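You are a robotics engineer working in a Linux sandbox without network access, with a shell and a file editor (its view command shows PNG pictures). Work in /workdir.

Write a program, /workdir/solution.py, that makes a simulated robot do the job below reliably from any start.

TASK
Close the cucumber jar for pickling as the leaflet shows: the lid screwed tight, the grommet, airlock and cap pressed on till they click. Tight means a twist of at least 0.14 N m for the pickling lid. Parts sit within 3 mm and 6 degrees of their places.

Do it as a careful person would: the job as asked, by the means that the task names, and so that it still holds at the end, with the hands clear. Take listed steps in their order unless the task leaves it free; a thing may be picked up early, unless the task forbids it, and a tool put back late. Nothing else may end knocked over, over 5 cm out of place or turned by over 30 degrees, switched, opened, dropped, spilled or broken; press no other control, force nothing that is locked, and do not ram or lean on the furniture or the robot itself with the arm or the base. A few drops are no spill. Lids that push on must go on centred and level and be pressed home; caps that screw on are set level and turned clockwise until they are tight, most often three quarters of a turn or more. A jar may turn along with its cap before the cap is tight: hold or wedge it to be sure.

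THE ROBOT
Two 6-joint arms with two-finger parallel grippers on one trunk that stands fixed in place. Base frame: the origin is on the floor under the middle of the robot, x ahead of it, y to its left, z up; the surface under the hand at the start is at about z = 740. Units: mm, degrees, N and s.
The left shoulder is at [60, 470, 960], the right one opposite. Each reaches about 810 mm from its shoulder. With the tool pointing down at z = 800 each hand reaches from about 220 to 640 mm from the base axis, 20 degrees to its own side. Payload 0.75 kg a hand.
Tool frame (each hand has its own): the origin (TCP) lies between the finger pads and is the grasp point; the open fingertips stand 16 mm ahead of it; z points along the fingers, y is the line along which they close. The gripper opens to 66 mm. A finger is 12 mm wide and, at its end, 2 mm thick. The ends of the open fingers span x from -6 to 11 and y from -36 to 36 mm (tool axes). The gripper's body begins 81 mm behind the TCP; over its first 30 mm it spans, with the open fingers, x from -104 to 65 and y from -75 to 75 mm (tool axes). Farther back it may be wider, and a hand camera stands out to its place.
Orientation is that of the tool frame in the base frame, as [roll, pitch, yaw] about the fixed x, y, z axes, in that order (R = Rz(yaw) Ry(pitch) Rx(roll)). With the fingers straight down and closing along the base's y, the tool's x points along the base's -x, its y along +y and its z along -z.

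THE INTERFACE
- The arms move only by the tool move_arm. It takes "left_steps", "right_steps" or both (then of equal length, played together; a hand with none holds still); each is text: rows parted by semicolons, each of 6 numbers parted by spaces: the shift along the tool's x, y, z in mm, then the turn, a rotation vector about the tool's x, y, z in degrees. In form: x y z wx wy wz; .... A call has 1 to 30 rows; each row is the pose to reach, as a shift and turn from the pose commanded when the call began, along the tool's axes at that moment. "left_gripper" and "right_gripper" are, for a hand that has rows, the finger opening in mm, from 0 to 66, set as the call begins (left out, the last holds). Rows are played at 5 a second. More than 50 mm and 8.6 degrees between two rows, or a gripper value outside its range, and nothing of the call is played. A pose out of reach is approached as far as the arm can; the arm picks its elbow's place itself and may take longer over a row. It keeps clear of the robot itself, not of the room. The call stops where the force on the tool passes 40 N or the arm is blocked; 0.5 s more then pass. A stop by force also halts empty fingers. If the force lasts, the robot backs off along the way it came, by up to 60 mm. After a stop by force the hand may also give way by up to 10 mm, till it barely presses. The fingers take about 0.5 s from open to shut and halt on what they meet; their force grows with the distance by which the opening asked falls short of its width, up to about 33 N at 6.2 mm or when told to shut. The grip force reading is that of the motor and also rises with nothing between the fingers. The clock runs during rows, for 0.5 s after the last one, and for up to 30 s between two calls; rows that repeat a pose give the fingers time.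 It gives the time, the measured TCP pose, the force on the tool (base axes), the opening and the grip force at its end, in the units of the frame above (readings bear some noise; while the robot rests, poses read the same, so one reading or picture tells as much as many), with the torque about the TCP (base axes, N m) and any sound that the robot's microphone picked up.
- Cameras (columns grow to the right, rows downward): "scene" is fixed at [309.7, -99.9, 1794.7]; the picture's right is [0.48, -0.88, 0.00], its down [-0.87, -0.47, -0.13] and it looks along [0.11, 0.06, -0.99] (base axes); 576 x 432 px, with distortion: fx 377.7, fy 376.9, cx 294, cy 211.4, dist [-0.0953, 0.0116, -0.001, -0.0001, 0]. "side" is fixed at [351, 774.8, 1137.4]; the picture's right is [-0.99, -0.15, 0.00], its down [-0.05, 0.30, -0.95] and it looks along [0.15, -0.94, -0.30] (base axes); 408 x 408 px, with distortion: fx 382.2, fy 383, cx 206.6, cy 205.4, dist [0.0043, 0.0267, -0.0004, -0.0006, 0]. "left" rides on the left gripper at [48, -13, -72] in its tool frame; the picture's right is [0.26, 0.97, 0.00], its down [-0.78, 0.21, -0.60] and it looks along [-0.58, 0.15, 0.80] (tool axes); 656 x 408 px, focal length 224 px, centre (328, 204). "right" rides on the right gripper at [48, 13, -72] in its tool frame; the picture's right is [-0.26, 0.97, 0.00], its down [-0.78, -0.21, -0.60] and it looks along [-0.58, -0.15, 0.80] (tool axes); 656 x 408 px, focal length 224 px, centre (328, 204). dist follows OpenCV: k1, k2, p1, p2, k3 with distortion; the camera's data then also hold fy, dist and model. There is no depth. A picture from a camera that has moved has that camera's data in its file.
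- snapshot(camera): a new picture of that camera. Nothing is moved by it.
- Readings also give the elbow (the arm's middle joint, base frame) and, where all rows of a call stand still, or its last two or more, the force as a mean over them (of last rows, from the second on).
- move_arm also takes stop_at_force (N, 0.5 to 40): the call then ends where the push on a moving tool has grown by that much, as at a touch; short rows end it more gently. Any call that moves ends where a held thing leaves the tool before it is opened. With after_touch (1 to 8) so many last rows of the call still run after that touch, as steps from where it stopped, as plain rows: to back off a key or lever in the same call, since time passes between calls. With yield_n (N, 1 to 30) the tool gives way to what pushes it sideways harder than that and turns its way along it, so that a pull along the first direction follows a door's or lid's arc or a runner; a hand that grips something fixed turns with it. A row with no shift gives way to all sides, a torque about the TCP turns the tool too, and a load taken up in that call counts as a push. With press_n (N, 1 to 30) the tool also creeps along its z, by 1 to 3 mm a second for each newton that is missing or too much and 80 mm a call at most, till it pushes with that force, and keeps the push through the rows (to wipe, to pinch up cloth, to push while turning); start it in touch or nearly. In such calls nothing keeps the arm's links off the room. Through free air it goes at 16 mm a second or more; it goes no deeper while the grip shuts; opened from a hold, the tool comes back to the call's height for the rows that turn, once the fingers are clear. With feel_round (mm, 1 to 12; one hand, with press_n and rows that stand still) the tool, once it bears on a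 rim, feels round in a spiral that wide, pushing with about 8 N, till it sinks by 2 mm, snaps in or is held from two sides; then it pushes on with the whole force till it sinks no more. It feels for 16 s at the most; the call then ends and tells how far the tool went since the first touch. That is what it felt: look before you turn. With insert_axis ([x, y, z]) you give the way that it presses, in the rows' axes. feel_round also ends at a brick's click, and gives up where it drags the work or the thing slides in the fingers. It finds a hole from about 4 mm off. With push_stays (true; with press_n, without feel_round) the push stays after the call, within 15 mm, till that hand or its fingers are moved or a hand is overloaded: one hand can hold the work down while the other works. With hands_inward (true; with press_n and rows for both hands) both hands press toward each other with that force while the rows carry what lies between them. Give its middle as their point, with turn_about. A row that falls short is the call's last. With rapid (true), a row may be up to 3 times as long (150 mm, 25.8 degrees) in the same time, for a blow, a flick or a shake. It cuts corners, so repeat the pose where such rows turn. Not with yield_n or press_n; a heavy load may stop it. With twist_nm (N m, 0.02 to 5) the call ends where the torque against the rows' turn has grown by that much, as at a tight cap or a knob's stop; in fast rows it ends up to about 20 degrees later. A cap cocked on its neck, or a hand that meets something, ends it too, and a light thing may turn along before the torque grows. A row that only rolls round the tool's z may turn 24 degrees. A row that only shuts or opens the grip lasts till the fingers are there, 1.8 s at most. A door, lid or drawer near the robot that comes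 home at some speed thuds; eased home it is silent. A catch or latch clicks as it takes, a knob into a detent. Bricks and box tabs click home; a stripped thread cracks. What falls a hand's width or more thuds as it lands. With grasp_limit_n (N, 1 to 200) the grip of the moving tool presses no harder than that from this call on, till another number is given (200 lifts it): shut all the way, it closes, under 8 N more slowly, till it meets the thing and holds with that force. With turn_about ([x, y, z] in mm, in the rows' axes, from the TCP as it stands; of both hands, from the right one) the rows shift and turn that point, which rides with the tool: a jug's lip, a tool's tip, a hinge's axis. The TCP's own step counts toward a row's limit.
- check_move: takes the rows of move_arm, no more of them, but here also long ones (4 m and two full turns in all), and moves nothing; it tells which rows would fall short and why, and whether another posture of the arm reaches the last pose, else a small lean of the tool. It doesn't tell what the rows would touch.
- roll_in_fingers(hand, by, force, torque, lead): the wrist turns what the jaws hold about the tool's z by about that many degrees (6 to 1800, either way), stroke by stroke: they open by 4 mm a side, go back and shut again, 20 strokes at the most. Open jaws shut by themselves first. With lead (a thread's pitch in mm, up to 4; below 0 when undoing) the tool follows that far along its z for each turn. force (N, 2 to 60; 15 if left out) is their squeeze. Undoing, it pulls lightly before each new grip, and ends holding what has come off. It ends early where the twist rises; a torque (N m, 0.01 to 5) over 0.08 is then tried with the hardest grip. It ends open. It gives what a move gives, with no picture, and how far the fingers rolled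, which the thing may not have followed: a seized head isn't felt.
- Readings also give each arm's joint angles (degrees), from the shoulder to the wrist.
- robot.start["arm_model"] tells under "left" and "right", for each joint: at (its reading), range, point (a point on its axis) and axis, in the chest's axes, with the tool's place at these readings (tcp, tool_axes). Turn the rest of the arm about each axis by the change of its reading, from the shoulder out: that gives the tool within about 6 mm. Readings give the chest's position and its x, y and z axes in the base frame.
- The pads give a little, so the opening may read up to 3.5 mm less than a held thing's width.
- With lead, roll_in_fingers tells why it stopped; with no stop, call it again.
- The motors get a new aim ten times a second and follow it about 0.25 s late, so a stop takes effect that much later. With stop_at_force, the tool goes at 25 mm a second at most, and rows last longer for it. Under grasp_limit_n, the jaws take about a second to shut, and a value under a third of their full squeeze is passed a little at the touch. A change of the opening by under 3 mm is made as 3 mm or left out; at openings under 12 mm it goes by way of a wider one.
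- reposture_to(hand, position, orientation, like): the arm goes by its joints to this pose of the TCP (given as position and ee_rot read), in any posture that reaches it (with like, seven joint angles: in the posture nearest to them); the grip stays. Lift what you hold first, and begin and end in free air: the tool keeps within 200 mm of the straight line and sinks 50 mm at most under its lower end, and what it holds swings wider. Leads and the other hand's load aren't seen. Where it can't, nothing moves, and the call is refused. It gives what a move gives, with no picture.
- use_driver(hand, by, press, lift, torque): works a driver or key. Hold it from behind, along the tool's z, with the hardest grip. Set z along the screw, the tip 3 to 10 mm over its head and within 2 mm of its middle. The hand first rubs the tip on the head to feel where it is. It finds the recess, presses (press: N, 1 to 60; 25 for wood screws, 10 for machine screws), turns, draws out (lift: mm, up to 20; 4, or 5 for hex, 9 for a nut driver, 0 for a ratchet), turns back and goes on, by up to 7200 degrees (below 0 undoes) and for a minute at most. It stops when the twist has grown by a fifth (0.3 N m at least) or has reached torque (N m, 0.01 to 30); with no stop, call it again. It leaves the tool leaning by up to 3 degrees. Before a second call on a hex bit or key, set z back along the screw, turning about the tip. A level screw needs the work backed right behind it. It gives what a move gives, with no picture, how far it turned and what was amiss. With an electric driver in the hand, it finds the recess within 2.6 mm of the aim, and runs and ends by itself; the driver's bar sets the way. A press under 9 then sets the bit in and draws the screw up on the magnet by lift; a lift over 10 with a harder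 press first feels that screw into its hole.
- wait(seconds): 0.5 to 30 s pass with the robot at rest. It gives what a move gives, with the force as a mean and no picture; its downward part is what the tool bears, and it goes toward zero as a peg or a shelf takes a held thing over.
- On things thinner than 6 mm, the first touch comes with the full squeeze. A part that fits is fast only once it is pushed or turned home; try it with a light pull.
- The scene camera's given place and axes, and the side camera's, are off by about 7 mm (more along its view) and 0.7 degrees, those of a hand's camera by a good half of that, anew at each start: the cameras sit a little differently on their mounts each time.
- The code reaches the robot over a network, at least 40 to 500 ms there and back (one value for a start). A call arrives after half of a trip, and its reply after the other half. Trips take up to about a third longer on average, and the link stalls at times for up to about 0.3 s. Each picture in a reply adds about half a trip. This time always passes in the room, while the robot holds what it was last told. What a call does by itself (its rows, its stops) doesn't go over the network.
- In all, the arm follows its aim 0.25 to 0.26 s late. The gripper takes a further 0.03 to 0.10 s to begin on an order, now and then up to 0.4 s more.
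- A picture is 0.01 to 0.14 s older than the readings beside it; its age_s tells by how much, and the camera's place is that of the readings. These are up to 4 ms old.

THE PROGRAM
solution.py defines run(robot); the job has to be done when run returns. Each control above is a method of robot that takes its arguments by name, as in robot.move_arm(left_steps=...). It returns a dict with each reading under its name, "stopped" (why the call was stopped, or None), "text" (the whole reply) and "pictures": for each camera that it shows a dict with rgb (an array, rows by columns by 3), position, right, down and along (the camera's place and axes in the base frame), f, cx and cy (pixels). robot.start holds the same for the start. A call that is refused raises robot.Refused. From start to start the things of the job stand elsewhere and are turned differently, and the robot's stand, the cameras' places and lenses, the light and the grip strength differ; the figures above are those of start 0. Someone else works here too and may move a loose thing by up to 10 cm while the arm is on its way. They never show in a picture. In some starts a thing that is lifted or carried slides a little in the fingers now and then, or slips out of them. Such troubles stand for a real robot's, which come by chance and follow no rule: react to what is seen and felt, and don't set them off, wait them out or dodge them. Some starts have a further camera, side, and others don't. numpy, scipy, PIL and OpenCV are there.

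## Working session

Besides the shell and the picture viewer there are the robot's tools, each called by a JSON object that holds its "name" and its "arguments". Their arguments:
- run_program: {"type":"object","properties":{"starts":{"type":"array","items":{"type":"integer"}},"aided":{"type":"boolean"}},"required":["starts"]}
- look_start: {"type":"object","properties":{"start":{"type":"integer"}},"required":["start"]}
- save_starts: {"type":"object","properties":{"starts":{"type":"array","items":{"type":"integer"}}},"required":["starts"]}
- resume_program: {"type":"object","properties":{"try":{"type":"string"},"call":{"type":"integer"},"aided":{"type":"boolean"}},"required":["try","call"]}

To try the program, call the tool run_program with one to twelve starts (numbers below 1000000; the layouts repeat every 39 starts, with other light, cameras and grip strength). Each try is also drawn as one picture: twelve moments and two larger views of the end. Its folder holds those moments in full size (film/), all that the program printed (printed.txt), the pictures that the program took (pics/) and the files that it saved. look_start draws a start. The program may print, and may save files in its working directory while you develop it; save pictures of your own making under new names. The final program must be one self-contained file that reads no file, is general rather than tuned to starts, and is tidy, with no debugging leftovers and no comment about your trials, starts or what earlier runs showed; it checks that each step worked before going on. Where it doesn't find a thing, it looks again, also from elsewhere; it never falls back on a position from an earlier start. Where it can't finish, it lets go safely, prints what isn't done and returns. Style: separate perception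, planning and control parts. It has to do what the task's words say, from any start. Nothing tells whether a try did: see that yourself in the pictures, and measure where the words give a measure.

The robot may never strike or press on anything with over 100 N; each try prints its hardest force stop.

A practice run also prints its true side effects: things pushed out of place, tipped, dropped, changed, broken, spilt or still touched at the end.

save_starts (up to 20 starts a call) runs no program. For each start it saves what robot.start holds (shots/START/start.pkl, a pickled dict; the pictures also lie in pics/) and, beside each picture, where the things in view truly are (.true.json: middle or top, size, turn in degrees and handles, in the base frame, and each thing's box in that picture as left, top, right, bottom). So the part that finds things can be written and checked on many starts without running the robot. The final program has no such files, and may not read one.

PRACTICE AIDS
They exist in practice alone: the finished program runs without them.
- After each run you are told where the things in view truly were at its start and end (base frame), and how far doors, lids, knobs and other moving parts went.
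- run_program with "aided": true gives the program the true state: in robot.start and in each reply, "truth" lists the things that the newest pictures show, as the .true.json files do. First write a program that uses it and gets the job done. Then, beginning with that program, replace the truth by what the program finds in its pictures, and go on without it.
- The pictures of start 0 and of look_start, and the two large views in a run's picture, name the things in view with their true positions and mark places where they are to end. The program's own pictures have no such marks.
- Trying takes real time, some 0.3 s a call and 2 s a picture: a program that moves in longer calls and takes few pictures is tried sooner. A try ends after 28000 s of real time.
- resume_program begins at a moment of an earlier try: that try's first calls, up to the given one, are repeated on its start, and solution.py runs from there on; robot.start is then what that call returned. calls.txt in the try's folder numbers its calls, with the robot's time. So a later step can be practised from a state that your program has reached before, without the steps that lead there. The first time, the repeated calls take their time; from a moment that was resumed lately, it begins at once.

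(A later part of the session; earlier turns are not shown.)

```bash
cd /workdir && cat dev/src/20_perception.py
```

```text
# =============================================================================================
# Perception: pictures, outlines and the calibration of the arms
# =============================================================================================

# Edges of a finger in the tool frame, y counted outward from its pad, and a hull round it.
FINGER_EDGES = np.array([[16.02, 16.65, -20.0], [7.99, 0.66, 18.51], [-2.04, 0.26, 17.51],
                         [-23.34, 5.92, -45.0]])
FINGER_HULL = np.vstack([FINGER_EDGES, [[18, 20, -24], [20, 34, -28], [22, 44, -45], [22, 6, -50],
                                        [-24, 6, -75], [0, 60, -60]]])
TABLE_GRID = np.stack(np.meshgrid(np.arange(160.0, 780, 4), np.arange(-620.0, 540, 4), [0.0]),
                      axis=-1).reshape(-1, 3)


def gauss_newton(errors, start, mean, stiffness, scale, rounds=2):
    """Robust least squares with a Gaussian prior; errors(x) has one row per measurement."""
    x = np.array(start, float)
    for _ in range(rounds):
        error = errors(x)
        slope = np.stack([errors(x + 1e-3 * step) - error for step in np.eye(len(x))], -1) * 1e3
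        weight = 1 / np.sqrt(1 + np.sum(error**2, axis=1, keepdims=True) / scale**2)
        slope = (slope * weight[..., None]).reshape(-1, len(x))
        information = slope.T @ slope
        x -= np.linalg.solve(information + stiffness,
                             slope.T @ (error * weight).ravel() + stiffness @ (x - mean))
    return x, information


def hand_camera(side):
    """The nominal place and axes of a hand's camera in its tool frame."""
    s = SIDES[side]
    along = unit(np.array([-0.5767, -0.1528 * s, 0.8025]))
    down = unit(np.cross(along, [-0.256 * s, 0.9667, 0.0]))
    return np.array([48.2, 12.8 * s, -72.1]), np.column_stack([np.cross(down, along), down, along])


def both_fingers(points, opening):
    points = points + [0.0, opening / 2, 0.0]
    return np.stack([points, points * [1, -1, 1]])


def sample(image, pixels):
    grid = pixels.reshape(-1, pixels.shape[-2], 2).astype(np.float32)
    parts = [cv2.remap(image, part, None, cv2.INTER_LINEAR, borderMode=cv2.BORDER_CONSTANT)
             for part in np.array_split(grid, len(grid) // 30000 + 1)]
    return np.concatenate(parts).reshape(pixels.shape[:-1] + image.shape[2:])


class View:
    """A picture and where it was taken from; Rig.aim puts in the calibrated pose."""

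    def __init__(self, camera, picture, opening=None):
        self.camera, self.opening = camera, opening
        self.image = cv2.GaussianBlur(picture["rgb"].astype(np.float32), (0, 0), 0.6)
        given = np.column_stack([picture["right"], picture["down"], picture["along"]])
        self.given_axes = self.axes = Rotation.from_matrix(given).as_matrix()
        self.given_place = self.place = np.array(picture["position"], float)
        self.given_focal = self.focal = np.array([picture["f"], picture.get("fy", picture["f"])])
        self.centre = np.array([picture["cx"], picture["cy"]]) - 0.5
        self.distortion = picture.get("dist")
        self.wood, self.free, self.cache = None, None, {}
        if camera in SIDES:
            place, axes = hand_camera(camera)
            tool = self.given_axes @ axes.T
            self.q = arm_joints(camera, self.given_place - tool @ place, tool)

    def project(self, points):
        local = (points - self.place) @ self.axes
        flat = np.clip(local[..., :2] / np.maximum(local[..., 2:], 1.0), -20, 20)
        if self.distortion is not None:
            squared = np.minimum(np.sum(flat**2, axis=-1, keepdims=True), 1.5)
            flat = flat * (1 + self.distortion[0] * squared + self.distortion[1] * squared**2)
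        return flat * self.focal + self.centre

    def pixel_size(self, point):
        return max((point - self.place) @ self.axes[:, 2], 20.0) / self.focal[0]

    def tones(self):
        red, green, blue = cv2.split(np.log(self.image + 12))
        return np.dstack([red - green, blue - green, green])

    def likeness(self, colour):
        """For each pixel, how well it fits a range of colour, from 0 to 1."""
        if colour not in self.cache:
            if "tones" not in self.cache:
                self.cache["tones"] = self.tones() - self.wood
            low, high = np.float32(colour)
            tones = self.cache["tones"]
            excess = (tones - np.clip(tones, low, high)) / np.float32([0.04, 0.05, 0.12])
            self.cache[colour] = np.exp(-0.5 * np.einsum("ijk,ijk->ij", excess, excess))
        return self.cache[colour]

    def paint(self, mask, points):
        """Blanks the convex outline of some points in a mask."""
        if np.min((points - self.place) @ self.axes[:, 2]) > 1:
            hull = cv2.convexHull(np.round(self.project(points)).astype(np.int32))
            cv2.fillConvexPoly(mask, hull, 0)

    def free_of(self, things):
        """The mask of what neither the fingers nor these things hide."""
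        mask = self.free.copy()
        for thing in things:
            rings = thing.hull(24)
            for pair in zip(rings, rings[1:]):
                self.paint(mask, np.vstack(pair))
        return cv2.erode(mask, np.ones((5, 5)), borderValue=0)

    def normals(self, points, tangents):
        """Directions in the picture across lines through these points."""
        return unit(self.project(points + 0.5 * tangents) - self.project(points))[:, ::-1] * [1, -1]

    def edges(self, points, tangents, reach):
        """The edge nearest to each point, within reach pixels: its pixel, normal and strength."""
        pixels, normals = self.project(points), self.normals(points, tangents)
        along = normals[:, ::-1] * [-1, 1]
        offsets = 0.5 * np.arange(-round(2 * reach) - 2, round(2 * reach) + 3)
        line = pixels[:, None] + normals[:, None] * offsets[:, None]
        colours = sum(sample(self.image, line + k * along[:, None]) for k in (-1, 0, 1)) / 3
        slope = np.linalg.norm(colours[:, 2:] - colours[:, :-2], axis=2)
        before, here, after, offsets = slope[:, :-2], slope[:, 1:-1], slope[:, 2:], offsets[2:-2]
        peaks = (here >= before) & (here >= after) & (here > 3)
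        best = np.argmax(peaks * here * np.exp(-0.5 * (offsets / reach)**2), axis=1)
        before, here, after = (a[np.arange(len(best)), best] for a in (before, here, after))
        bend = np.minimum(before - 2 * here + after, -1e-6)
        finer = np.clip(0.25 * (before - after) / bend, -0.3, 0.3)
        found = pixels + normals * (offsets[best] + finer)[:, None]
        return found, normals, peaks.any(axis=1) * np.minimum(here / 15, 1)


def wood_tone(views):
    """The table's colour as one camera shows it; other colours are judged against it."""
    tones = np.vstack([view.tones()[::4, ::4].reshape(-1, 3) for view in views])
    woody = (np.abs(tones[:, 0] - 0.4) < 0.26) & (np.abs(tones[:, 1] + 0.55) < 0.3)
    return np.median(tones[woody], axis=0)


def outline(thing, eye, spacing):
    """Points and tangents of the edges that show from the eye, and which of them are contours."""
    shape = thing.shape
    local = (eye - thing.foot) @ frame_along(thing.axis)
    distance, facing = np.hypot(local[0], local[1]), np.arctan2(local[1], local[0])
    corners = np.array(shape.profile, float)
    runs = np.roll(corners, -1, axis=0) - corners
    normals = unit(runs[:, ::-1] * [1, -1])
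    rows = []

    def circle(radius):
        return np.linspace(0, 2 * np.pi, int(np.clip(2 * np.pi * radius / spacing, 16, 90)), False)

    for i, (radius, height) in enumerate(corners):
        if radius > 0 and not shape.clear:
            angle = circle(radius)
            first, second = (n[0] * (distance * np.cos(angle) - radius) + n[1] * (local[2] - height)
                             > 0 for n in (normals[i - 1], normals[i]))
            shows = first | second if runs[i] @ normals[i - 1] < 0 else first & second
            rows += [(radius, height, a, 0, 0, c) for a, c in zip(angle[shows], (first ^ second)[shows])]
        if normals[i, 0] > 0.3:
            cosine = (radius - normals[i, 1] / normals[i, 0] * (local[2] - height)) / max(distance, 1e-6)
            count = int(min(np.linalg.norm(runs[i]) / spacing, 30)) if abs(cosine) < 1 else 0
            rows += [(*(corners[i] + runs[i] * (k + 0.5) / count), sign * np.arccos(cosine), *runs[i], 1)
                     for k in range(count) for sign in (-1, 1)]
    for radius, height in shape.rings:
        rows += [(radius, height, a, 0, 0, 1) for a in circle(radius)]
    radius, height, angle, outward, upward, contour = np.array(rows, float).T
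    angle = angle + facing
    points = thing.points(radius, height, angle)
    onward = thing.points(radius + 1e-3 * outward, height + 1e-3 * upward,
                          angle + 1e-3 * ((outward == 0) & (upward == 0)))
    shows = np.ones(len(points), bool) if shape.clear else ~hides(thing, points, eye)
    return points[shows], unit(onward - points)[shows], contour[shows] > 0


def hides(thing, points, eye):
    """Whether the thing itself lies between each of its points and the eye."""
    shape = thing.shape
    section = np.zeros((int(shape.height * 4) + 9, int(shape.radius * 4) + 9), np.float32)
    cv2.fillPoly(section, [np.round(np.array(shape.profile) * 4 + [0, 4]).astype(np.int32)], 1)
    steps = np.arange(1, np.hypot(shape.height, 2 * shape.radius), 1.2)[:, None]
    rays = (points - thing.foot)[:, None] + unit(eye - points)[:, None] * steps
    height = rays @ thing.axis
    radius = np.sqrt(np.maximum(np.sum(rays**2, axis=-1) - height**2, 0))
    inside = sample(cv2.erode(section, np.ones((3, 3))), np.stack([radius, height + 1], -1) * 4)
    return inside.max(axis=1) > 0.5


def skin(thing):
    """Points spread evenly just inside the part's surface."""
    corners = np.array(thing.shape.profile, float)
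    area = np.linalg.norm(np.diff(corners, axis=0), axis=1) * (corners[1:, 0] + corners[:-1, 0])
    share = np.r_[0, np.cumsum(area + 1e-6)] / area.sum()
    where = (np.arange(40) + 0.5) / 40
    radius, height = (np.interp(where, share, column) for column in corners.T)
    return thing.points(0.85 * radius, height, 2.4 * np.arange(40))


def surround(thing):
    """A level ring of points a little outside the part."""
    hull = thing.hull().reshape(-1, 3) - thing.middle
    angle = np.linspace(0, 2 * np.pi, 20, endpoint=False)
    ways = np.column_stack([np.cos(angle), np.sin(angle), 0 * angle])
    support = hull[np.argmax(hull @ ways.T, axis=0)] * [1, 1, 0]
    return thing.middle + support + ways * (7 + 0.3 * np.ptp(hull[:, 2]))


def table_scores(view, thing, shifts):
    """How well the part, shifted over the table, fits the colours of a view; NaN where unseen."""
    def mean(points, *colours):
        pixels = view.project(points + shifts[:, None])
        free = sample(view.free, pixels)
        total = np.where(free.mean(axis=1) > 0.6, free.sum(axis=1), np.nan)
        return [np.sum(free * sample(view.likeness(c), pixels), axis=1) / total for c in colours]

    inside, = mean(skin(thing), thing.shape.colour)
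    alike, wood = mean(surround(thing), thing.shape.colour, WOOD_COLOUR)
    return inside * np.minimum(wood / 0.45, 1) - alike


def search_table(views, poses, taken=()):
    """Shifts these poses of a part from the origin all over the table, judging them by colour.

    Gives the best pose and its mean score in the views.
    """
    start, shape = poses[0], poses[0].shape
    votes, voters = np.zeros((2, len(TABLE_GRID)))
    for view in views:
        pixels = view.project(start.middle + TABLE_GRID)[:, None]
        width = int(shape.radius / view.pixel_size(np.array([400, 0, TABLE_Z]))) // 2 * 2 + 3
        patches = cv2.blur(view.likeness(shape.colour), (min(width, 31),) * 2)
        near_wood = cv2.blur(view.likeness(WOOD_COLOUR), (min(4 * width, 99),) * 2) > 0.15
        votes += sample(patches * near_wood * view.free, pixels)[:, 0]
        voters += sample(view.free, pixels)[:, 0]
    hopeful = votes > 0.25 * voters + 0.03 * len(views)
    for other in taken:
        hopeful &= np.linalg.norm((TABLE_GRID - other.middle)[:, :2], axis=1) > other.shape.radius
    shifts = TABLE_GRID[hopeful]
    best = (None, 0.0)
    for thing in poses if len(shifts) else ():
        scores = np.array([table_scores(view, thing, shifts) for view in views])
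        scores = np.nansum(scores, axis=0) / (np.isfinite(scores).sum(axis=0) + 0.1 * len(views))
        if scores.max() > best[1]:
            best = (thing.moved(shifts[np.argmax(scores)]), scores.max())
    return best


@dataclass(frozen=True)
class Fit:
    """A part's pose as one view shows it."""
    thing: Thing
    support: float             # share of the visible contour that lies on an edge
    visible: float             # share of the contour that is in sight
    colour: float              # share of the visible body that has the part's colour
    surprise: float            # the squared distance from the guess, in likely errors
    information: np.ndarray    # of the middle's place, from the edges alone

    @property
    def good(self):
        return self.support > 0.55 and self.visible > 0.3 and self.colour > 0.3

    def merit(self):
        return self.good + self.support + 0.3 * self.colour - 0.005 * self.surprise


def displaced(points, middle, moves):
    """Points shifted and turned about a middle, by one move (mm, degrees) or each of many."""
    turns = np.swapaxes(turn(moves[..., 3:]), -1, -2)
    return middle + moves[..., None, :3] + (points - middle) @ turns


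class Matcher:
    """Matches a part's outline to a view.

    Each row of spread is one likely error of the guess; x tells how much there is of each.
    """

    def __init__(self, view, guess, spread, cover):
        self.view, self.guess, self.spread = view, guess, spread
        self.free = view.free_of(cover)
        self.pixel = view.pixel_size(guess.middle)
        self.colour = view.likeness(guess.shape.colour)

    def posed(self, x):
        guess = self.guess
        foot, tip = displaced(np.array([guess.foot, guess.at(1.0)]), guess.middle, x @ self.spread)
        return Thing(guess.shape, foot, tip - foot)

    def mean_in_sight(self, values, pixels):
        seen = sample(self.free, pixels)
        return np.sum(seen * values, axis=1) / (seen.sum(axis=1) + 5)

    def merits(self, thing, moves, reach):
        """For each move, how much the picture changes across the contour, within reach pixels."""
        view = self.view
        points, tangents, contour = outline(thing, view.place, max(3 * self.pixel, 2))
        points, tangents = points[contour], tangents[contour]
        across = reach * view.normals(points, tangents)
        pixels = view.project(displaced(points, thing.middle, moves))

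        def change(image):
            return sample(image, pixels + across) - sample(image, pixels - across)

        merit = np.minimum(np.linalg.norm(change(view.image), axis=-1) / (10 + 8 * reach), 1)
        if not thing.shape.clear:
            merit += np.abs(change(self.colour))
        body = view.project(displaced(skin(thing), thing.middle, moves))
        return (self.mean_in_sight(merit, pixels)
                + min(reach / 3, 1) * self.mean_in_sight(sample(self.colour, body), body))

    def search(self):
        """The x that does best among random ones, drawn from ever narrower ranges."""
        x, random = np.zeros(len(self.spread)), np.random.default_rng(0)
        doubt = np.linalg.norm(self.spread[:, :3], axis=1).max() / self.pixel
        breadth, lengths = 1.5, np.linspace(0, 1, 300)[:, None]**0.5
        for reach in [r for r in (12, 6, 3, 1.5) if r < 0.7 * doubt] + [0.8, 0.8]:
            steps = random.normal(size=(300, len(x))) * lengths * breadth
            merit = self.merits(self.posed(x), steps @ self.spread, reach)
            merit -= 0.005 * np.sum((x + steps)**2, axis=1)
            x = x + steps[np.argsort(merit)[-3:]].mean(axis=0)
            breadth = min(0.6 * breadth, 2 * reach / doubt)
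        return x

    def refine(self, x):
        """The fit that comes of drawing the outline from x to the edges nearest to it."""
        view, shape = self.view, self.guess.shape
        for reach in (1, 1) if shape.clear else (2.5, 1.5, 1.5):
            thing = self.posed(x)
            points, tangents, contour = outline(thing, view.place, 2.5 * self.pixel)
            sight = sample(self.free, view.project(points)[None])[0] > 0.9
            found, normals, strength = view.edges(points, tangents, reach)
            weight = sight * strength * np.where(contour, 1, 0.5)
            weight *= 3 / np.sqrt(max(weight.sum() / 25, 1))
            scale = weight.max() + 1e-6

            def errors(move):
                miss = view.project(displaced(points, thing.middle, move)) - found
                return (weight * np.sum(miss * normals, axis=1))[:, None]

            step, _ = gauss_newton(lambda change: errors(change @ self.spread), 0 * x, -x,
                                   np.eye(len(x)), 0.3 * reach * scale)
            x = x + step
        _, information = gauss_newton(errors, step @ self.spread, 0, np.eye(6), 0.5 * scale, 1)
        thing = self.posed(x)
        body = view.project(skin(thing))[None]
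        colour = sample(self.colour * self.free, body).sum() / max(sample(self.free, body).sum(), 3)
        return Fit(thing, *self.support(thing), colour, x @ x, information[:3, :3])

    def support(self, thing):
        """The share of the contour in sight that lies on an edge, and the share in sight."""
        points, tangents, contour = outline(thing, self.view.place, 2.5 * self.pixel)
        points, tangents = points[contour], tangents[contour]
        pixels, slack = self.view.project(points), max(0.9, thing.shape.haze / self.pixel)
        sight = sample(self.free, pixels[None])[0] > 0.9
        found, _, strength = self.view.edges(points, tangents, slack + 0.6)
        close = np.linalg.norm(found - pixels, axis=1) < slack
        return np.sum(sight * close * np.minimum(2 * strength, 1)) / max(sight.sum(), 8), sight.mean()


def fit_outline(view, guess, spread, cover=()):
    """The better of two fits: the one nearest to the guess, and the one that a search finds."""
    matcher = Matcher(view, guess, spread, cover)
    return max(map(matcher.refine, (np.zeros(len(spread)), matcher.search())), key=Fit.merit)


def spread_of(level=0.0, height=0.0, lean=0.0, heading=0.0):
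    """Likely errors of a pose in the room, in mm and degrees."""
    rows = np.diag([level, level, height, lean, lean, heading]).astype(float)
    return rows[rows.any(axis=1)]


@dataclass
class Sighting:
    """Where a camera saw a landmark, in the camera's own frame."""
    view: View
    landmark: int
    point: np.ndarray
    root: np.ndarray           # turns an error of the point into units of its scatter


class Rig:
    """What is known of the errors of the arms and cameras, refined by every sighting.

    Each camera has 16 values: 6 joint offsets, the shift of its arm's base, the shift and turn
    on its mount, and the error of its focal length in percent.
    """
    HAND_DOUBT = np.array([0.8, 0.35, 0.35, 2.5, 2.5, 2.5, 6, 6, 4, 3.3, 3.3, 3.3, .3, .3, .3, .4])
    FIXED_DOUBT = np.array([1e-3] * 9 + [9, 9, 9, 0.7, 0.7, 0.7, 0.5])

    def __init__(self):
        self.forget()

    def forget(self):
        doubts = {"left": self.HAND_DOUBT, "right": self.HAND_DOUBT, "scene": self.FIXED_DOUBT}
        self.values = {camera: np.zeros(16) for camera in doubts}
        self.priors = {camera: (np.zeros(16), np.diag(doubt**-2.0)) for camera, doubt in doubts.items()}
        self.wood, self.landmarks, self.sightings = {}, [], []

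    def chain(self, side, q):
        """The true elbow, wrist, TCP and tool axes at these readings."""
        *points, axes = arm_chain(side, q + self.values[side][:6])
        return *(point + self.values[side][6:9] for point in points), axes

    def tool(self, side, q):
        return self.chain(side, q)[2:]

    def joints(self, side, tcp, axes):
        """The readings at which the tool truly has this pose."""
        return arm_joints(side, tcp - self.values[side][6:9], axes) - self.values[side][:6]

    def mount(self, side, values=None):
        values = self.values[side] if values is None else values
        place, axes = hand_camera(side)
        return place + values[9:12], turn(values[12:15]) @ axes

    def camera_poses(self, views, values):
        camera = views[0].camera
        if camera not in SIDES:
            return (np.array([view.given_place for view in views]) + values[9:12],
                    turn(values[12:15]) @ np.array([view.given_axes for view in views]))
        _, _, tcp, tool = arm_chain(camera, np.array([view.q for view in views]) + values[:6])
        place, axes = self.mount(camera, values)
        return tcp + values[6:9] + tool @ place, tool @ axes

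    def aim(self, view):
        """Gives a view its calibrated pose, its reference colour and the mask of the fingers."""
        values = self.values[view.camera]
        (view.place,), (view.axes,) = self.camera_poses([view], values)
        view.focal = view.given_focal * (1 + values[15] / 100)
        view.wood = self.wood[view.camera]
        view.free = np.ones(view.image.shape[:2], np.float32)
        if view.camera in SIDES:
            tcp, axes = self.tool(view.camera, view.q)
            for hull in both_fingers(FINGER_HULL, view.opening):
                view.paint(view.free, tcp + hull @ axes.T)
        return view

    def learn_mount(self, views):
        """Finds how a hand's camera sits on its mount from the edges of the open fingers."""
        side, view = views[0].camera, copy(views[0])
        view.image = np.mean([v.image for v in views], axis=0)
        runs = np.diff(FINGER_EDGES, axis=0)
        picks = [(i, t) for i, line in enumerate(((.1, .93, 20), (.25, .75, 8), (.06, .9, 26)))
                 for t in np.linspace(*line)]
        points = both_fingers(np.array([FINGER_EDGES[i] + t * runs[i] for i, t in picks]), view.opening)
        tangents = both_fingers(unit(runs[[i for i, _ in picks]]), 0)
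        points, tangents = points.reshape(-1, 3), tangents.reshape(-1, 3)

        def pixels(values):
            view.place, view.axes = self.mount(side, values)
            view.focal = view.given_focal * (1 + values[15] / 100)
            return view.project(points)

        values = np.zeros(16)
        outward = unit(pixels(values) - view.project(points + tangents))[:, ::-1] * [-1, 1]
        outward *= np.repeat([2.5, -2.5], len(picks))[:, None]
        shifts = np.stack(np.meshgrid(*[np.arange(-11.0, 12)] * 2, np.arange(-10.5, 11, 1.5)), -1).reshape(-1, 1, 3)
        light, trial = np.log(view.image.max(axis=2) + 20), view.project(points - shifts)
        steps = sample(light, trial + outward) - sample(light, trial - outward)
        values[9:12] = shifts[np.argmax(np.abs(steps.mean(axis=1))), 0]
        mean, stiffness = self.priors[side]
        for reach in (5, 3, 2, 2):
            pixels(values)
            found, normals, strength = view.edges(points, tangents, reach)
            values, information = gauss_newton(
                lambda x: (1.5 * strength * np.sum((pixels(x) - found) * normals, axis=1))[:, None],
                values, mean, stiffness, reach / 3)
        self.values[side], self.priors[side] = values, (values, stiffness + information)

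    def add_landmark(self, point):
        self.landmarks.append(np.array(point, float))
        return len(self.landmarks) - 1

    def add_sighting(self, view, landmark, thing, information=None):
        ray = thing.middle - view.place
        pixel = view.pixel_size(thing.middle)
        along = np.outer(unit(ray), unit(ray))
        depth = 0.5 + 0.4 * pixel * np.linalg.norm(ray) / thing.shape.radius
        if information is None:
            scatter = (2 + pixel)**2 * np.eye(3) + (0.2 * np.linalg.norm(ray))**2 * along
        else:
            scatter = np.linalg.inv(information + 1e-4 * np.eye(3)) + (0.2 + 0.2 * pixel)**2 * np.eye(3) + depth**2 * along
        root = np.linalg.cholesky(np.linalg.inv(view.axes.T @ scatter @ view.axes)).T
        point = ray @ view.axes * np.r_[view.focal / view.given_focal, 1]
        self.sightings.append(Sighting(view, landmark, point, root))

    def adjust(self, scales=(2.5,)):
        """Refits the errors and the landmarks to all sightings; returns each one's misfit."""
        cameras = list(self.values)
        groups = [[s for s in self.sightings if s.view.camera == camera] for camera in cameras]
        heights = np.array(self.landmarks)[:, 2]
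        size = 16 * len(cameras)

        def errors(x):
            marks, rows = np.column_stack([x[size:].reshape(-1, 2), heights]), []
            for group, values in zip(groups, x[:size].reshape(-1, 16)):
                if group:
                    places, axes = self.camera_poses([s.view for s in group], values)
                    local = np.einsum("ni,nij->nj", marks[[s.landmark for s in group]] - places, axes)
                    local[:, :2] *= 1 + values[15] / 100
                    rows.append(np.einsum("nij,nj->ni", [s.root for s in group], local - [s.point for s in group]))
            return np.vstack(rows)

        marks = np.array(self.landmarks)[:, :2].ravel()
        x = np.concatenate([*self.values.values(), marks])
        mean = np.concatenate([*(self.priors[camera][0] for camera in cameras), marks])
        stiffness = block_diag(*(self.priors[camera][1] for camera in cameras), 1e-4 * np.eye(len(marks)))
        for scale in scales:
            x, _ = gauss_newton(errors, x, mean, stiffness, scale)
        self.values = dict(zip(cameras, x[:size].reshape(-1, 16)))
        self.landmarks = list(np.column_stack([x[size:].reshape(-1, 2), heights]))
        return np.linalg.norm(errors(x), axis=1)
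```

```bash
cd /workdir && cat dev/src/25_world.py dev/src/30_planning.py
```

```text
@dataclass(frozen=True)
class Leaflet:
    """The leaflet's foot line on the table: its middle and the way that the sheet leans."""
    foot: np.ndarray
    away: np.ndarray
    half_width: float


def find_leaflet(view, things):
    grid = np.stack(np.meshgrid(np.arange(380.0, 900, 4), np.arange(-520.0, 520, 4), [TABLE_Z]),
                    axis=-1)[:, :, 0]
    white = sample(view.likeness(WHITE_COLOUR) * view.free_of(things), view.project(grid)) > 0.3
    white = cv2.morphologyEx(white.astype(np.uint8), cv2.MORPH_OPEN, np.ones((3, 3)))
    white = cv2.morphologyEx(white, cv2.MORPH_CLOSE, np.ones((5, 5)))
    count, labels, stats, _ = cv2.connectedComponentsWithStats(white)
    if count < 2 or stats[1:, cv2.CC_STAT_AREA].max() < 400:
        return None
    cells = grid[labels == 1 + np.argmax(stats[1:, cv2.CC_STAT_AREA])]

    def front(away):
        return cells[cells @ away < np.percentile(cells @ away, 0.3) + 20]

    away = max(about(2, np.arange(-40.0, 41))[:, :, 0], key=lambda way: len(front(way)))
    across = np.cross(UP, away)
    low, high = np.percentile(front(away) @ across, [0, 100])
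    foot = away * np.min(front(away) @ away) + across * (low + high) / 2 + TABLE_Z * UP
    return Leaflet(foot, away, max((high - low) / 2, 210.0))


class World:
    """Where the things are: those on the table, and the stack of parts in and on the jar."""

    GUIDES = (PRESS, WEIGHT, LID, FLOAT, CAP)

    def __init__(self):
        self.rig = Rig()
        self.things, self.marks, self.stack, self.leaflet = {}, {}, [JAR], None

    def others(self, *shapes):
        return [thing for shape, thing in self.things.items() if shape not in shapes]

    def put(self, thing):
        """Records a new pose; earlier sightings of the part no longer tell where it is."""
        self.things[thing.shape] = thing
        self.marks.pop(thing.shape, None)

    def remove(self, shape):
        self.things.pop(shape, None)
        self.marks.pop(shape, None)

    @property
    def anchor(self):
        """The part of the stack that shows best where the jar stands."""
        return next(shape for shape in (LID, WEIGHT, PRESS, JAR) if shape in self.stack)

    def move_stack(self, anchor):
        """Records a new pose of the anchor; the rest of the stack follows it over the table."""
        shift = (anchor.foot - self.things[anchor.shape].foot) * LEVEL
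        for shape in self.stack:
            self.put(anchor if shape is anchor.shape else self.things[shape].moved(shift))

    def calibrate(self, views):
        """Learns the rig's errors from the fingers and from the parts of the plainest colours.

        Tells whether enough of these parts were in sight.
        """
        rig = self.rig
        rig.forget()
        self.things, self.marks = {}, {}
        for camera in rig.values:
            own = [view for view in views if view.camera == camera]
            rig.wood[camera] = wood_tone(own)
            if camera in SIDES:
                rig.learn_mount(own)
        for view in views:
            rig.aim(view)
        for shape in self.GUIDES:
            found = [(view, *search_table([view], [resting(shape)])) for view in views]
            found = [each for each in found if each[2] > 0.45]
            if len(found) < 2:
                continue
            middles = np.array([thing.middle for _, thing, _ in found])
            votes = np.exp(-(np.linalg.norm(middles - middles[:, None], axis=2) / 80)**2)
            votes = max(votes * [score**2 for _, _, score in found], key=np.sum)
            self.things[shape] = resting(shape, votes @ middles / votes.sum())
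            self.marks[shape] = rig.add_landmark(self.things[shape].middle)
            for (view, thing, _), vote in zip(found, votes):
                if vote > 0.05:
                    rig.add_sighting(view, self.marks[shape], thing)
        if len(self.marks) < 3:
            return False
        self.adjust(views, (20, 8, 3))
        for doubt in (4.0, 1.5):
            rig.sightings = []
            for view in views:
                self.sight(view, self.marks, doubt)
            self.adjust(views)
        return True

    def adjust(self, views, scales=(2.5,)):
        self.rig.adjust(scales)
        for shape, mark in self.marks.items():
            thing = self.things[shape]
            self.things[shape] = thing.moved(self.rig.landmarks[mark] - thing.middle)
        for view in views:
            self.rig.aim(view)

    def cover(self, view, thing, held=None):
        """The things that may hide part of this one in a view."""
        def nearer(other):
            if thing.shape in self.stack and other.shape in self.stack:
                return self.stack.index(other.shape) > self.stack.index(thing.shape)
            return (np.linalg.norm((other.middle - view.place)[:2])
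                    < np.linalg.norm((thing.middle - view.place)[:2]))

        cover = [other for other in self.others(thing.shape) if nearer(other)]
        return cover + ([held.carried(*self.rig.tool(view.camera, view.q))] if held else [])

    def fit(self, view, thing, spread, held=None):
        """The part's outline fitted in a view, or None if it is out of sight there."""
        cover = self.cover(view, thing, held)
        points, _, contour = outline(thing, view.place, 5)
        if np.mean(sample(view.free_of(cover), view.project(points[contour])[None])) < 0.25:
            return None
        return fit_outline(view, thing, spread, cover)

    def sight(self, view, shapes, doubt, held=None):
        """Adds what a view shows of the landmarks to the calibration."""
        for shape in shapes:
            fit = self.fit(view, self.things[shape], spread_of(doubt, doubt), held)
            if fit and fit.good:
                self.rig.add_sighting(view, self.marks[shape], fit.thing, fit.information)

    def search(self, poses, views):
        """Looks all over the table for a part in one of these poses; gives it as found, or None."""
        shape = poses[0].shape
        taken = self.others(shape, *(self.stack if shape in self.stack else ()))
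        thing, score = search_table(views, poses, taken)
        if score < 0.3:
            return None
        if shape is BLOCK:
            return thing
        guesses = [thing]
        if abs(thing.axis[2]) < 0.05:
            guesses.append(resting(shape, 2 * skin(thing).mean(axis=0) - thing.middle, -thing.axis))
        spread = spread_of(4, 0.5, 0, 8 * thing.lying)
        fits = max(([fit for view in views if (fit := self.fit(view, guess, spread))]
                    for guess in guesses), key=lambda fits: sum(fit.support**2 for fit in fits))
        found = [fit.thing for fit in fits if fit.good]
        if not found:
            return None
        axis = unit(np.median([each.axis for each in found], axis=0))
        middle = np.r_[np.median([each.middle for each in found], axis=0)[:2], thing.middle[2]]
        return Thing(shape, middle - axis * shape.height / 2, axis)
# =============================================================================================
# Planning: grasps, clearances and routes
# =============================================================================================

@dataclass(frozen=True)
class Grip:
    """Where a part is taken: the radius and middle height of that zone, and how hard."""
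    radius: float
    height: float
    floor: float = 0.0         # the fingertips stay above this height of the part
    force: float = 0.0
    margin: float = 0.0        # gap between each open finger and the part

    @property
    def opening(self):
        return 2 * (self.radius + self.margin)


# The usual grip of each part comes first; further ones are for tight places.
GRIPS = {PRESS: [Grip(6.7, 28, 17, 25, 6)],
         WEIGHT: [Grip(14.7, 26, 16, 30, 4)],
         LID: [Grip(20.5, 28, 20, 60, 7)],
         GROMMET: [Grip(12.9, 13.5, 9.8, 2.5, 6)],
         AIRLOCK: [Grip(16.5, 70, 50, 30, 8), Grip(16.5, 70, 50, 30, 3.5),
                   Grip(16.5, 82, 62, 30, 3.5), Grip(16.5, 52, 36, 30, 3.5)],
         FLOAT: [Grip(11.5, 35, 30, 10, 4)],
         CAP: [Grip(20.0, 8, 3, 10, 6)]}
# Where the fingertips bear on the parts that are pressed home.
TOUCHES = {GROMMET: Grip(7.5, GROMMET.height), AIRLOCK: Grip(14.5, AIRLOCK.height),
           CAP: Grip(3.0, CAP.height)}
FINGERTIP_X, FINGERTIP_Z = 2.5, 18.0
WIDE_OPEN = 66.0
HOVER = 55.0
CLEARANCE = 6.0
RELAY_COST = 4.0
TILTS = np.r_[np.arange(-48.0, 49, 6), np.arange(54.0, 127, 9), np.arange(-126.0, -53, 9)]
HEADING_STEP = 5.0
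HEADINGS = np.arange(0.0, 360, HEADING_STEP)

# Balls (x, y, z, radius) that cover a finger, y outward from its pad, and the rest of the hand.
FINGER_BALLS = np.array([[0, 1.5, 16, 2], [6, 1.5, 16, 2], [-3, 3.5, 4, 4], [8, 3.5, 4, 4],
                         [-6, 6.5, -9, 6.5], [8, 6.5, -9, 6.5], [-8, 12, -25, 11],
                         [10, 12, -25, 11], [0, 18, -45, 22], [0, 22, -68, 24]])
HAND_BALLS = np.array([[0, -52, -100, 27], [0, -18, -100, 27], [0, 18, -100, 27],
                       [0, 52, -100, 27], [0, 0, -130, 36], [0, 0, -158, 46], [0, 0, -197, 38],
                       [54, 0, -82, 28], [40, 0, -115, 25], [-48, 0, -128, 30],
                       [-78, -10, -128, 32], [-78, 10, -128, 32]])
# Balls round the forearm's two links: how far behind the wrist, how far to the side, radius.
FORELINK_BALLS = np.array([[25, 0, 33], [52, 0, 32], [85, 0, 32], [60, 20, 29], [80, 20, 29],
                           [98, 20, 29]])
HINDLINK_BALLS = np.array([[120, 0, 33], [150, -12, 29], [150, 12, 29], [180, -18, 29],
                           [180, 18, 29], [215, -26, 29], [215, 26, 29]])
STAND_FRONT, STAND_TOP, ARM_BASE_RADIUS, ARM_BASE_TOP = 178.0, 838.0, 75.0, 1010.0
LEAFLET_HEIGHT, LEAFLET_DEPTH, LEAFLET_LEAN = 268.0, 200.0, np.radians(28.0)
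FIELD_MARGIN = 80


@cache
def nearness_field(shape):
    """FIELD_MARGIN less the distance from the part, over radius and height in half mm."""
    size = 2 * int(shape.height + 2 * FIELD_MARGIN), 2 * int(shape.radius + FIELD_MARGIN)
    outside = np.ones(size, np.uint8)
    corners = 2 * (np.array(shape.profile) + [0, FIELD_MARGIN])
    cv2.fillPoly(outside, [np.round(corners).astype(np.int32)], 0)
    return np.maximum(FIELD_MARGIN - cv2.distanceTransform(outside, cv2.DIST_L2, 5) / 2, 0)


def distance_to(thing, points):
    offset = points - thing.foot
    height = offset @ thing.axis
    radius = np.sqrt(np.maximum(np.sum(offset**2, axis=-1) - height**2, 0))
    cells = 2 * np.stack([radius, height + FIELD_MARGIN], axis=-1)
    return FIELD_MARGIN - sample(nearness_field(thing.shape), cells)


def distance_to_leaflet(leaflet, points):
    axes = np.column_stack([leaflet.away, np.cross(UP, leaflet.away), UP])
    depth, across, height = np.moveaxis((points - leaflet.foot) @ axes, -1, 0)
    return np.maximum.reduce([height * np.sin(LEAFLET_LEAN) - depth * np.cos(LEAFLET_LEAN),
                              height - LEAFLET_HEIGHT, np.abs(across) - leaflet.half_width,
                              depth - LEAFLET_DEPTH])


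def distance_to_fixtures(points):
    """The distance from the robot's own stand, from the table's far corners and from its back."""
    x, y, z = np.moveaxis(points, -1, 0)
    return np.minimum.reduce([
        np.hypot(np.maximum(x - STAND_FRONT, 0), np.maximum(z - STAND_TOP, 0)),
        np.maximum(np.hypot(x - 60, np.abs(y) - 470) - ARM_BASE_RADIUS, z - ARM_BASE_TOP),
        np.maximum.reduce([740 - x, 380 - np.abs(y), z - 960]), 860 - x])


def tilted_axis(tilt):
    """A part's axis in the tool frame when the fingers lean by tilt against it."""
    return -about(1, tilt)[:, 2]


def held_pose(shape, grip, tilt):
    """The part in the tool frame when it is gripped with this tilt."""
    axis = tilted_axis(tilt)
    room = grip.height - grip.floor - 5 * abs(axis[0])
    depth = np.clip(room / -axis[2], 2.5, 10) if abs(tilt) < 50 else min(grip.radius, 9)
    return Thing(shape, np.array([FINGERTIP_X, 0, FINGERTIP_Z - depth]) - grip.height * axis, axis)


def pressed_pose(shape, tilt):
    """The part in the tool frame when the fingertips touch its top with this tilt."""
    axis = tilted_axis(tilt)
    tips = FINGER_EDGES[1:3] * [1, 0, 1]
    shares = np.exp(-tips @ axis)
    return Thing(shape, shares @ tips / shares.sum() - shape.height * axis, axis)


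@dataclass(frozen=True)
class Stance:
    """A way to have a part at the fingers: arm, grip, the part in the tool frame, heading."""
    side: str
    grip: Grip
    held: Thing
    heading: float = 0.0
    cost: float = np.inf

    @property
    def pinch(self):
        """The point of the tool that lies on the part's axis, between the fingers."""
        return self.held.at(self.grip.height)

    def tool(self, thing):
        axes = frame_along(thing.axis) @ about(2, self.heading) @ frame_along(self.held.axis).T
        return thing.foot - axes @ self.held.foot, axes

    def charged(self, cost):
        return replace(self, cost=self.cost + cost)


def costs_of(stances):
    return np.array([stance.cost for stance in stances])


def awkwardness(q):
    """A cost of postures that grows near the limits, the stretched arm and the straight wrist."""
    spare = np.minimum.reduce([np.min(q - JOINT_MIN, axis=-1), np.min(JOINT_MAX - q, axis=-1),
                               q[..., 2] - 17, q[..., 4] - 7])
    cost = ((q[..., 3] / 70)**2 + (q[..., 5] / 110)**2 + (np.maximum(50 - q[..., 2], 0) / 20)**2
            + (np.maximum(35 - q[..., 4], 0) / 18)**2 + 3 * np.maximum(7 - spare, 0))
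    return np.where(spare > 0.5, cost, np.inf)


def tightness(gap):
    """A cost of narrow gaps."""
    cost = 4 / np.maximum(gap - 4, 1) + 5 * np.maximum(CLEARANCE - gap, 0)
    return np.where(gap > 0.5, cost, np.inf)


class Planner:
    """Finds stances, ways to bring a part to the jar, routes and places to look from."""

    def __init__(self, world):
        self.world, self.rig = world, world.rig

    def clearance(self, side, q, opening, load=None, close=(), things=None):
        """The least gap between arm, hand or load and the room at each set of joint angles.

        The fingers may come nearer to the table and to the shapes in close than to the rest.
        """
        elbow, wrist, tcp, axes = self.rig.chain(side, q)
        fingers = both_fingers(FINGER_BALLS[:, :3], opening).reshape(-1, 3)
        carried = load.hull(10).reshape(-1, 3) if load else np.zeros((0, 3))
        local = np.vstack([fingers, HAND_BALLS[:, :3], carried])
        back = unit(elbow - wrist)
        points = [tcp[:, None] + local @ np.swapaxes(axes, 1, 2)]
        for balls, pointer in ((FORELINK_BALLS, SIDES[side] * axes[..., 2]), (HINDLINK_BALLS, UP)):
            ways = np.stack([back, unit(np.cross(pointer, back))], axis=1)
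            points.append(wrist[:, None] + balls[:, :2] @ ways)
        points = np.concatenate(points, axis=1)
        radii = np.r_[FINGER_BALLS[:, 3], FINGER_BALLS[:, 3], HAND_BALLS[:, 3],
                      np.zeros(len(carried)), FORELINK_BALLS[:, 2], HINDLINK_BALLS[:, 2]]
        grace = 5.5 * (np.arange(len(radii)) < len(fingers))
        gaps = [points[..., 2] - TABLE_Z + grace, distance_to_fixtures(points)]
        if self.world.leaflet:
            gaps.append(distance_to_leaflet(self.world.leaflet, points))
        for thing in self.world.others() if things is None else things:
            gaps.append(distance_to(thing, points) + grace * (thing.shape in close))
        return np.min(np.minimum.reduce(gaps) - radii, axis=1)

    def joints(self, stance, thing, rise=0.0):
        tcp, axes = stance.tool(thing)
        return self.rig.joints(stance.side, tcp + np.multiply.outer(rise, UP), axes)

    def heading_costs(self, stance, thing, rise):
        """For each heading, the cost of coming straight down on the thing from rise above it."""
        stance = replace(stance, heading=HEADINGS)
        levels = [self.joints(stance, thing, share * rise) for share in (0, 0.25, 0.6, 1)]
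        costs = np.max([awkwardness(q) for q in levels], axis=0)
        costs[np.any(np.abs(levels[0] - levels[-1]) > 40, axis=1)] = np.inf
        usable = np.isfinite(costs)
        if usable.any():
            things = self.world.others(thing.shape) + [thing]
            close = [thing.shape] + (self.world.stack if thing.foot[2] > TABLE_Z + 100 else [])
            gaps = self.clearance(stance.side, np.vstack([q[usable] for q in levels]),
                                  stance.grip.opening, None, close, things)
            costs[usable] += tightness(gaps.reshape(len(levels), -1).min(axis=0))
        return costs

    def headed(self, stance, thing, rise=HOVER):
        """The stance with its best heading on the thing; its cost is infinite if it has none."""
        costs = self.heading_costs(stance, thing, rise)
        return replace(stance, heading=HEADINGS[np.argmin(costs)], cost=costs.min())

    def stances(self, thing, grips, rise=HOVER):
        """The best stance on the thing for each arm, grip and tilt."""
        lean = angle_between(thing.axis, UP)
        stances = []
        for side, grip, tilt in product(SIDES, grips, TILTS):
            stance = Stance(side, grip, held_pose(thing.shape, grip, tilt))
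            slant = abs(abs(tilt) - lean)
            if slant <= (95 if thing.shape is AIRLOCK else 50):
                stance = self.headed(stance, thing, rise)
            stances.append(stance.charged((slant / 30)**2 + (grip is not grips[0])))
        return stances

    def pressing(self, thing, side):
        """The stance to press on a part's top with the fingertips, of this arm if it suits."""
        stances = [self.headed(Stance(arm, TOUCHES[thing.shape], pressed_pose(thing.shape, tilt)),
                               thing, 40).charged((tilt / 12)**2 + 3 * (arm != side))
                   for arm, tilt in product(SIDES, TILTS[np.abs(TILTS) < 50])]
        if not np.isfinite(costs_of(stances).min()):
            raise Trouble(f"neither arm can press on the {thing.shape.name}")
        return stances[np.argmin(costs_of(stances))]

    def stroke(self, lid, side):
        """The stance to begin a clockwise stroke on the lid with, and the angle that it allows."""
        grip, options = GRIPS[LID][0], []
        for arm, tilt in product(SIDES, TILTS[np.abs(TILTS) < 50]):
            stance = Stance(arm, grip, held_pose(LID, grip, tilt), HEADINGS)
            costs, q = self.heading_costs(stance, lid, 25), self.joints(stance, lid)
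            smooth = np.abs(q - np.roll(q, 1, axis=0)).max(axis=1) < 2.5 * HEADING_STEP
            smooth &= np.roll(costs, 1) < 9
            for start in np.flatnonzero(costs < 9):
                steps = np.argmin(np.r_[smooth[start - np.arange(int(160 / HEADING_STEP))], False])
                span = steps * HEADING_STEP
                if span >= 30:
                    mean = costs[start - np.arange(steps + 1)].mean()
                    cost = 300 / span + (tilt / 20)**2 + 0.5 * mean + (arm != side)
                    options.append((replace(stance, heading=HEADINGS[start], cost=cost), span))
        if not options:
            raise Trouble("neither arm can turn the lid")
        return min(options, key=lambda option: option[0].cost)

    def free_spots(self, shape, count):
        """Places on the table, spread out and clear of everything, to set a part down at."""
        grid = np.array(list(product(np.arange(330.0, 580, 20), np.arange(-300.0, 301, 20))))
        room = np.min([np.linalg.norm(grid - thing.middle[:2], axis=1)
                       - (70 if thing.shape in (JAR, AIRLOCK) else thing.shape.radius + 10)
                       for thing in self.world.others(shape)], axis=0)
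        leaflet = self.world.leaflet
        if leaflet:
            room = np.minimum(room, (leaflet.foot[:2] - grid) @ leaflet.away[:2] - 10)
        room -= max(shape.radius, shape.height / 2)
        merit = np.minimum(room, 40) - 0.15 * np.linalg.norm(grid - [330, 0], axis=1)
        merit[room < 8] = -np.inf
        spots = []
        while len(spots) < count and np.isfinite(merit.max()):
            spots.append(grid[np.argmax(merit)])
            merit[np.linalg.norm(grid - spots[-1], axis=1) < 55] = -np.inf
        return spots

    def rests(self, shape, lying=False):
        """Poses in which a part can be left on the table to be taken again in another way."""
        axes = [] if shape is AIRLOCK else [UP]
        if shape is AIRLOCK or lying:
            axes += level_axes(6, lying_lean(shape))
        spots = self.free_spots(shape, 8 if len(axes) == 1 else 4)
        return [resting(shape, spot, axis) for spot, axis in product(spots, axes)]

    def cheapest_way(self, thing, goal, rise, grips):
        """The cost of bringing a part to its goal, the first stance, and where that leg ends."""
        picks, finish = self.stances(thing, grips), costs_of(self.stances(goal, grips, rise))
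        direct = costs_of(picks) + finish
        if direct.min() < RELAY_COST + 2 * finish.min():
            return direct.min(), picks[np.argmin(direct)], goal
        rests = self.rests(thing.shape, lying=thing.axis[2] < -0.5)
        table = np.array([finish] + [costs_of(self.stances(rest, grips)) for rest in rests])
        onward = np.r_[0.0, np.full(len(rests), np.inf)]
        for _ in range(2):
            best = np.min(table + onward[:, None], axis=0)
            onward[1:] = RELAY_COST + np.min(table[1:] + best, axis=1)
        total = costs_of(picks) + table + onward[:, None]
        rest, pick = np.unravel_index(np.argmin(total), total.shape)
        return total.min(), picks[pick], ([goal] + rests)[rest]

    def first_leg(self, thing, goal, rise):
        """The stance to take a part with and where to bring it: the goal, or a rest on the way."""
        grips = GRIPS[thing.shape]
        cost, stance, end = self.cheapest_way(thing, goal, rise, grips[:1])
        if cost > 20 and len(grips) > 1:
            cost, stance, end = self.cheapest_way(thing, goal, rise, grips)
        if not np.isfinite(cost):
            raise Trouble(f"no grasp brings the {thing.shape.name} to the jar")
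        return stance, end

    def route(self, side, start, end, opening, load=None):
        """Joint angles to pass through on a clear way from start to end."""
        def raised(q):
            vias = [q + [0, -lift, fold, 0, (lift - fold) * np.cos(np.radians(q[3])), 0]
                    for lift in (9, 20, 34) for fold in (0, lift, 2 * lift)]
            for via in vias:
                via[4] = np.clip(via[4], 15, 118)
            return [q] + [via for via in vias if np.isfinite(awkwardness(via))]

        if not np.isfinite(end).all():
            raise Trouble("a pose is out of reach")
        ends = self.clearance(side, np.array([start, end]), opening, load)
        paths = [np.array([start, a, b, end]) for a, b in product(raised(start), raised(end))]
        paths.sort(key=lambda path: np.abs(np.diff(path, axis=0)).max(axis=1).sum())
        best, best_spare = None, -12.0
        for path in paths:
            q = np.vstack([np.linspace(a, b, int(np.abs(b - a).max() / 2) + 2)
                           for a, b in zip(path, path[1:])])
            tcp = self.rig.tool(side, q)[0]
            wanted = [gap - 2 + 0.15 * np.linalg.norm(tcp - tcp[i], axis=1)
                      for gap, i in zip(ends, (0, -1))]
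            gaps = self.clearance(side, q, opening, load)
            spare = np.min(gaps - np.minimum(np.minimum(*wanted), 24))
            if spare >= 0:
                return list(path[1:])
            if spare > best_spare and gaps.min() > min(ends.min() - 1, 3):
                best, best_spare = list(path[1:]), spare
        if best is None:
            raise Trouble("there is no clear way for the arm")
        return best

    def over(self, point, surcharges):
        """An arm and its joint angles with the hand at a point in free air, looking down."""
        heading, tilt = np.array(list(product(HEADINGS, np.arange(-12.0, 61, 12)))).T
        options = []
        for side, surcharge in surcharges.items():
            q = self.rig.joints(side, point, hand_axes(heading, tilt))
            costs = awkwardness(q) + (tilt / 30)**2 + surcharge
            usable = np.isfinite(costs)
            if usable.any():
                costs[usable] += tightness(self.clearance(side, q[usable], WIDE_OPEN) - 8)
            options.append((costs.min(), side, q[np.argmin(costs)]))
        cost, side, q = min(options, key=lambda option: option[0])
        if not np.isfinite(cost):
            raise Trouble("neither hand gets over that place")
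        return side, q

    def outlook(self, view, q, target, opening, load=None, slant=35.0):
        """Joint angles near q from which a hand's camera sees the target, at most at this slant.

        The view is any of that camera; it tells the lens and what the fingers and load hide.
        """
        side, view = view.camera, copy(view)
        view.q, view.opening = q, opening
        tcp, axes = self.rig.tool(side, q)
        free = self.rig.aim(view).free_of([load.carried(tcp, axes)] if load else [])
        free = cv2.erode(free, np.ones((9, 9)), borderValue=0)
        shape = target.shape
        marks = target.points(shape.radius, shape.height * np.array([[0.75], [1]]),
                              np.arange(0, 6.2, 0.4)).reshape(-1, 3)
        across = np.arange(-150.0, 151, 20 if slant < 20 else 25)
        places = tcp + np.array(list(product(across, across, (0.0, 30.0, 70.0))))
        options, costs = [], []
        for swing, nod in product((0, -25, 25), (0, 13, 26, -13)):
            turned = about(2, swing) @ axes @ about(1, nod)
            seen = sample(free, view.project(tcp + (marks - places[:, None]) @ turned @ axes.T))
            rays = places + turned @ self.rig.mount(side)[0] - target.at(shape.height)
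            options.append(self.rig.joints(side, places, turned))
            costs.append(np.linalg.norm(places - tcp, axis=1) / 250 + abs(swing) / 120
                         + abs(nod) / 80 + 3 * np.maximum(0.85 - seen.mean(axis=1), 0)
                         + np.maximum(angle_between(rays, UP) - slant, 0) / 30)
        options, costs = np.vstack(options), np.concatenate(costs)
        costs += 0.05 * awkwardness(options) + (np.abs(options - q).max(axis=1) > 50)
        best = [i for i in np.argsort(costs)[:600] if np.isfinite(costs[i])]
        gaps = self.clearance(side, np.vstack([q, options[best]]), opening, load)
        clear = options[best][gaps[1:] > min(gaps[0] - 1, 18)]
        return clear[0] if len(clear) else q
```

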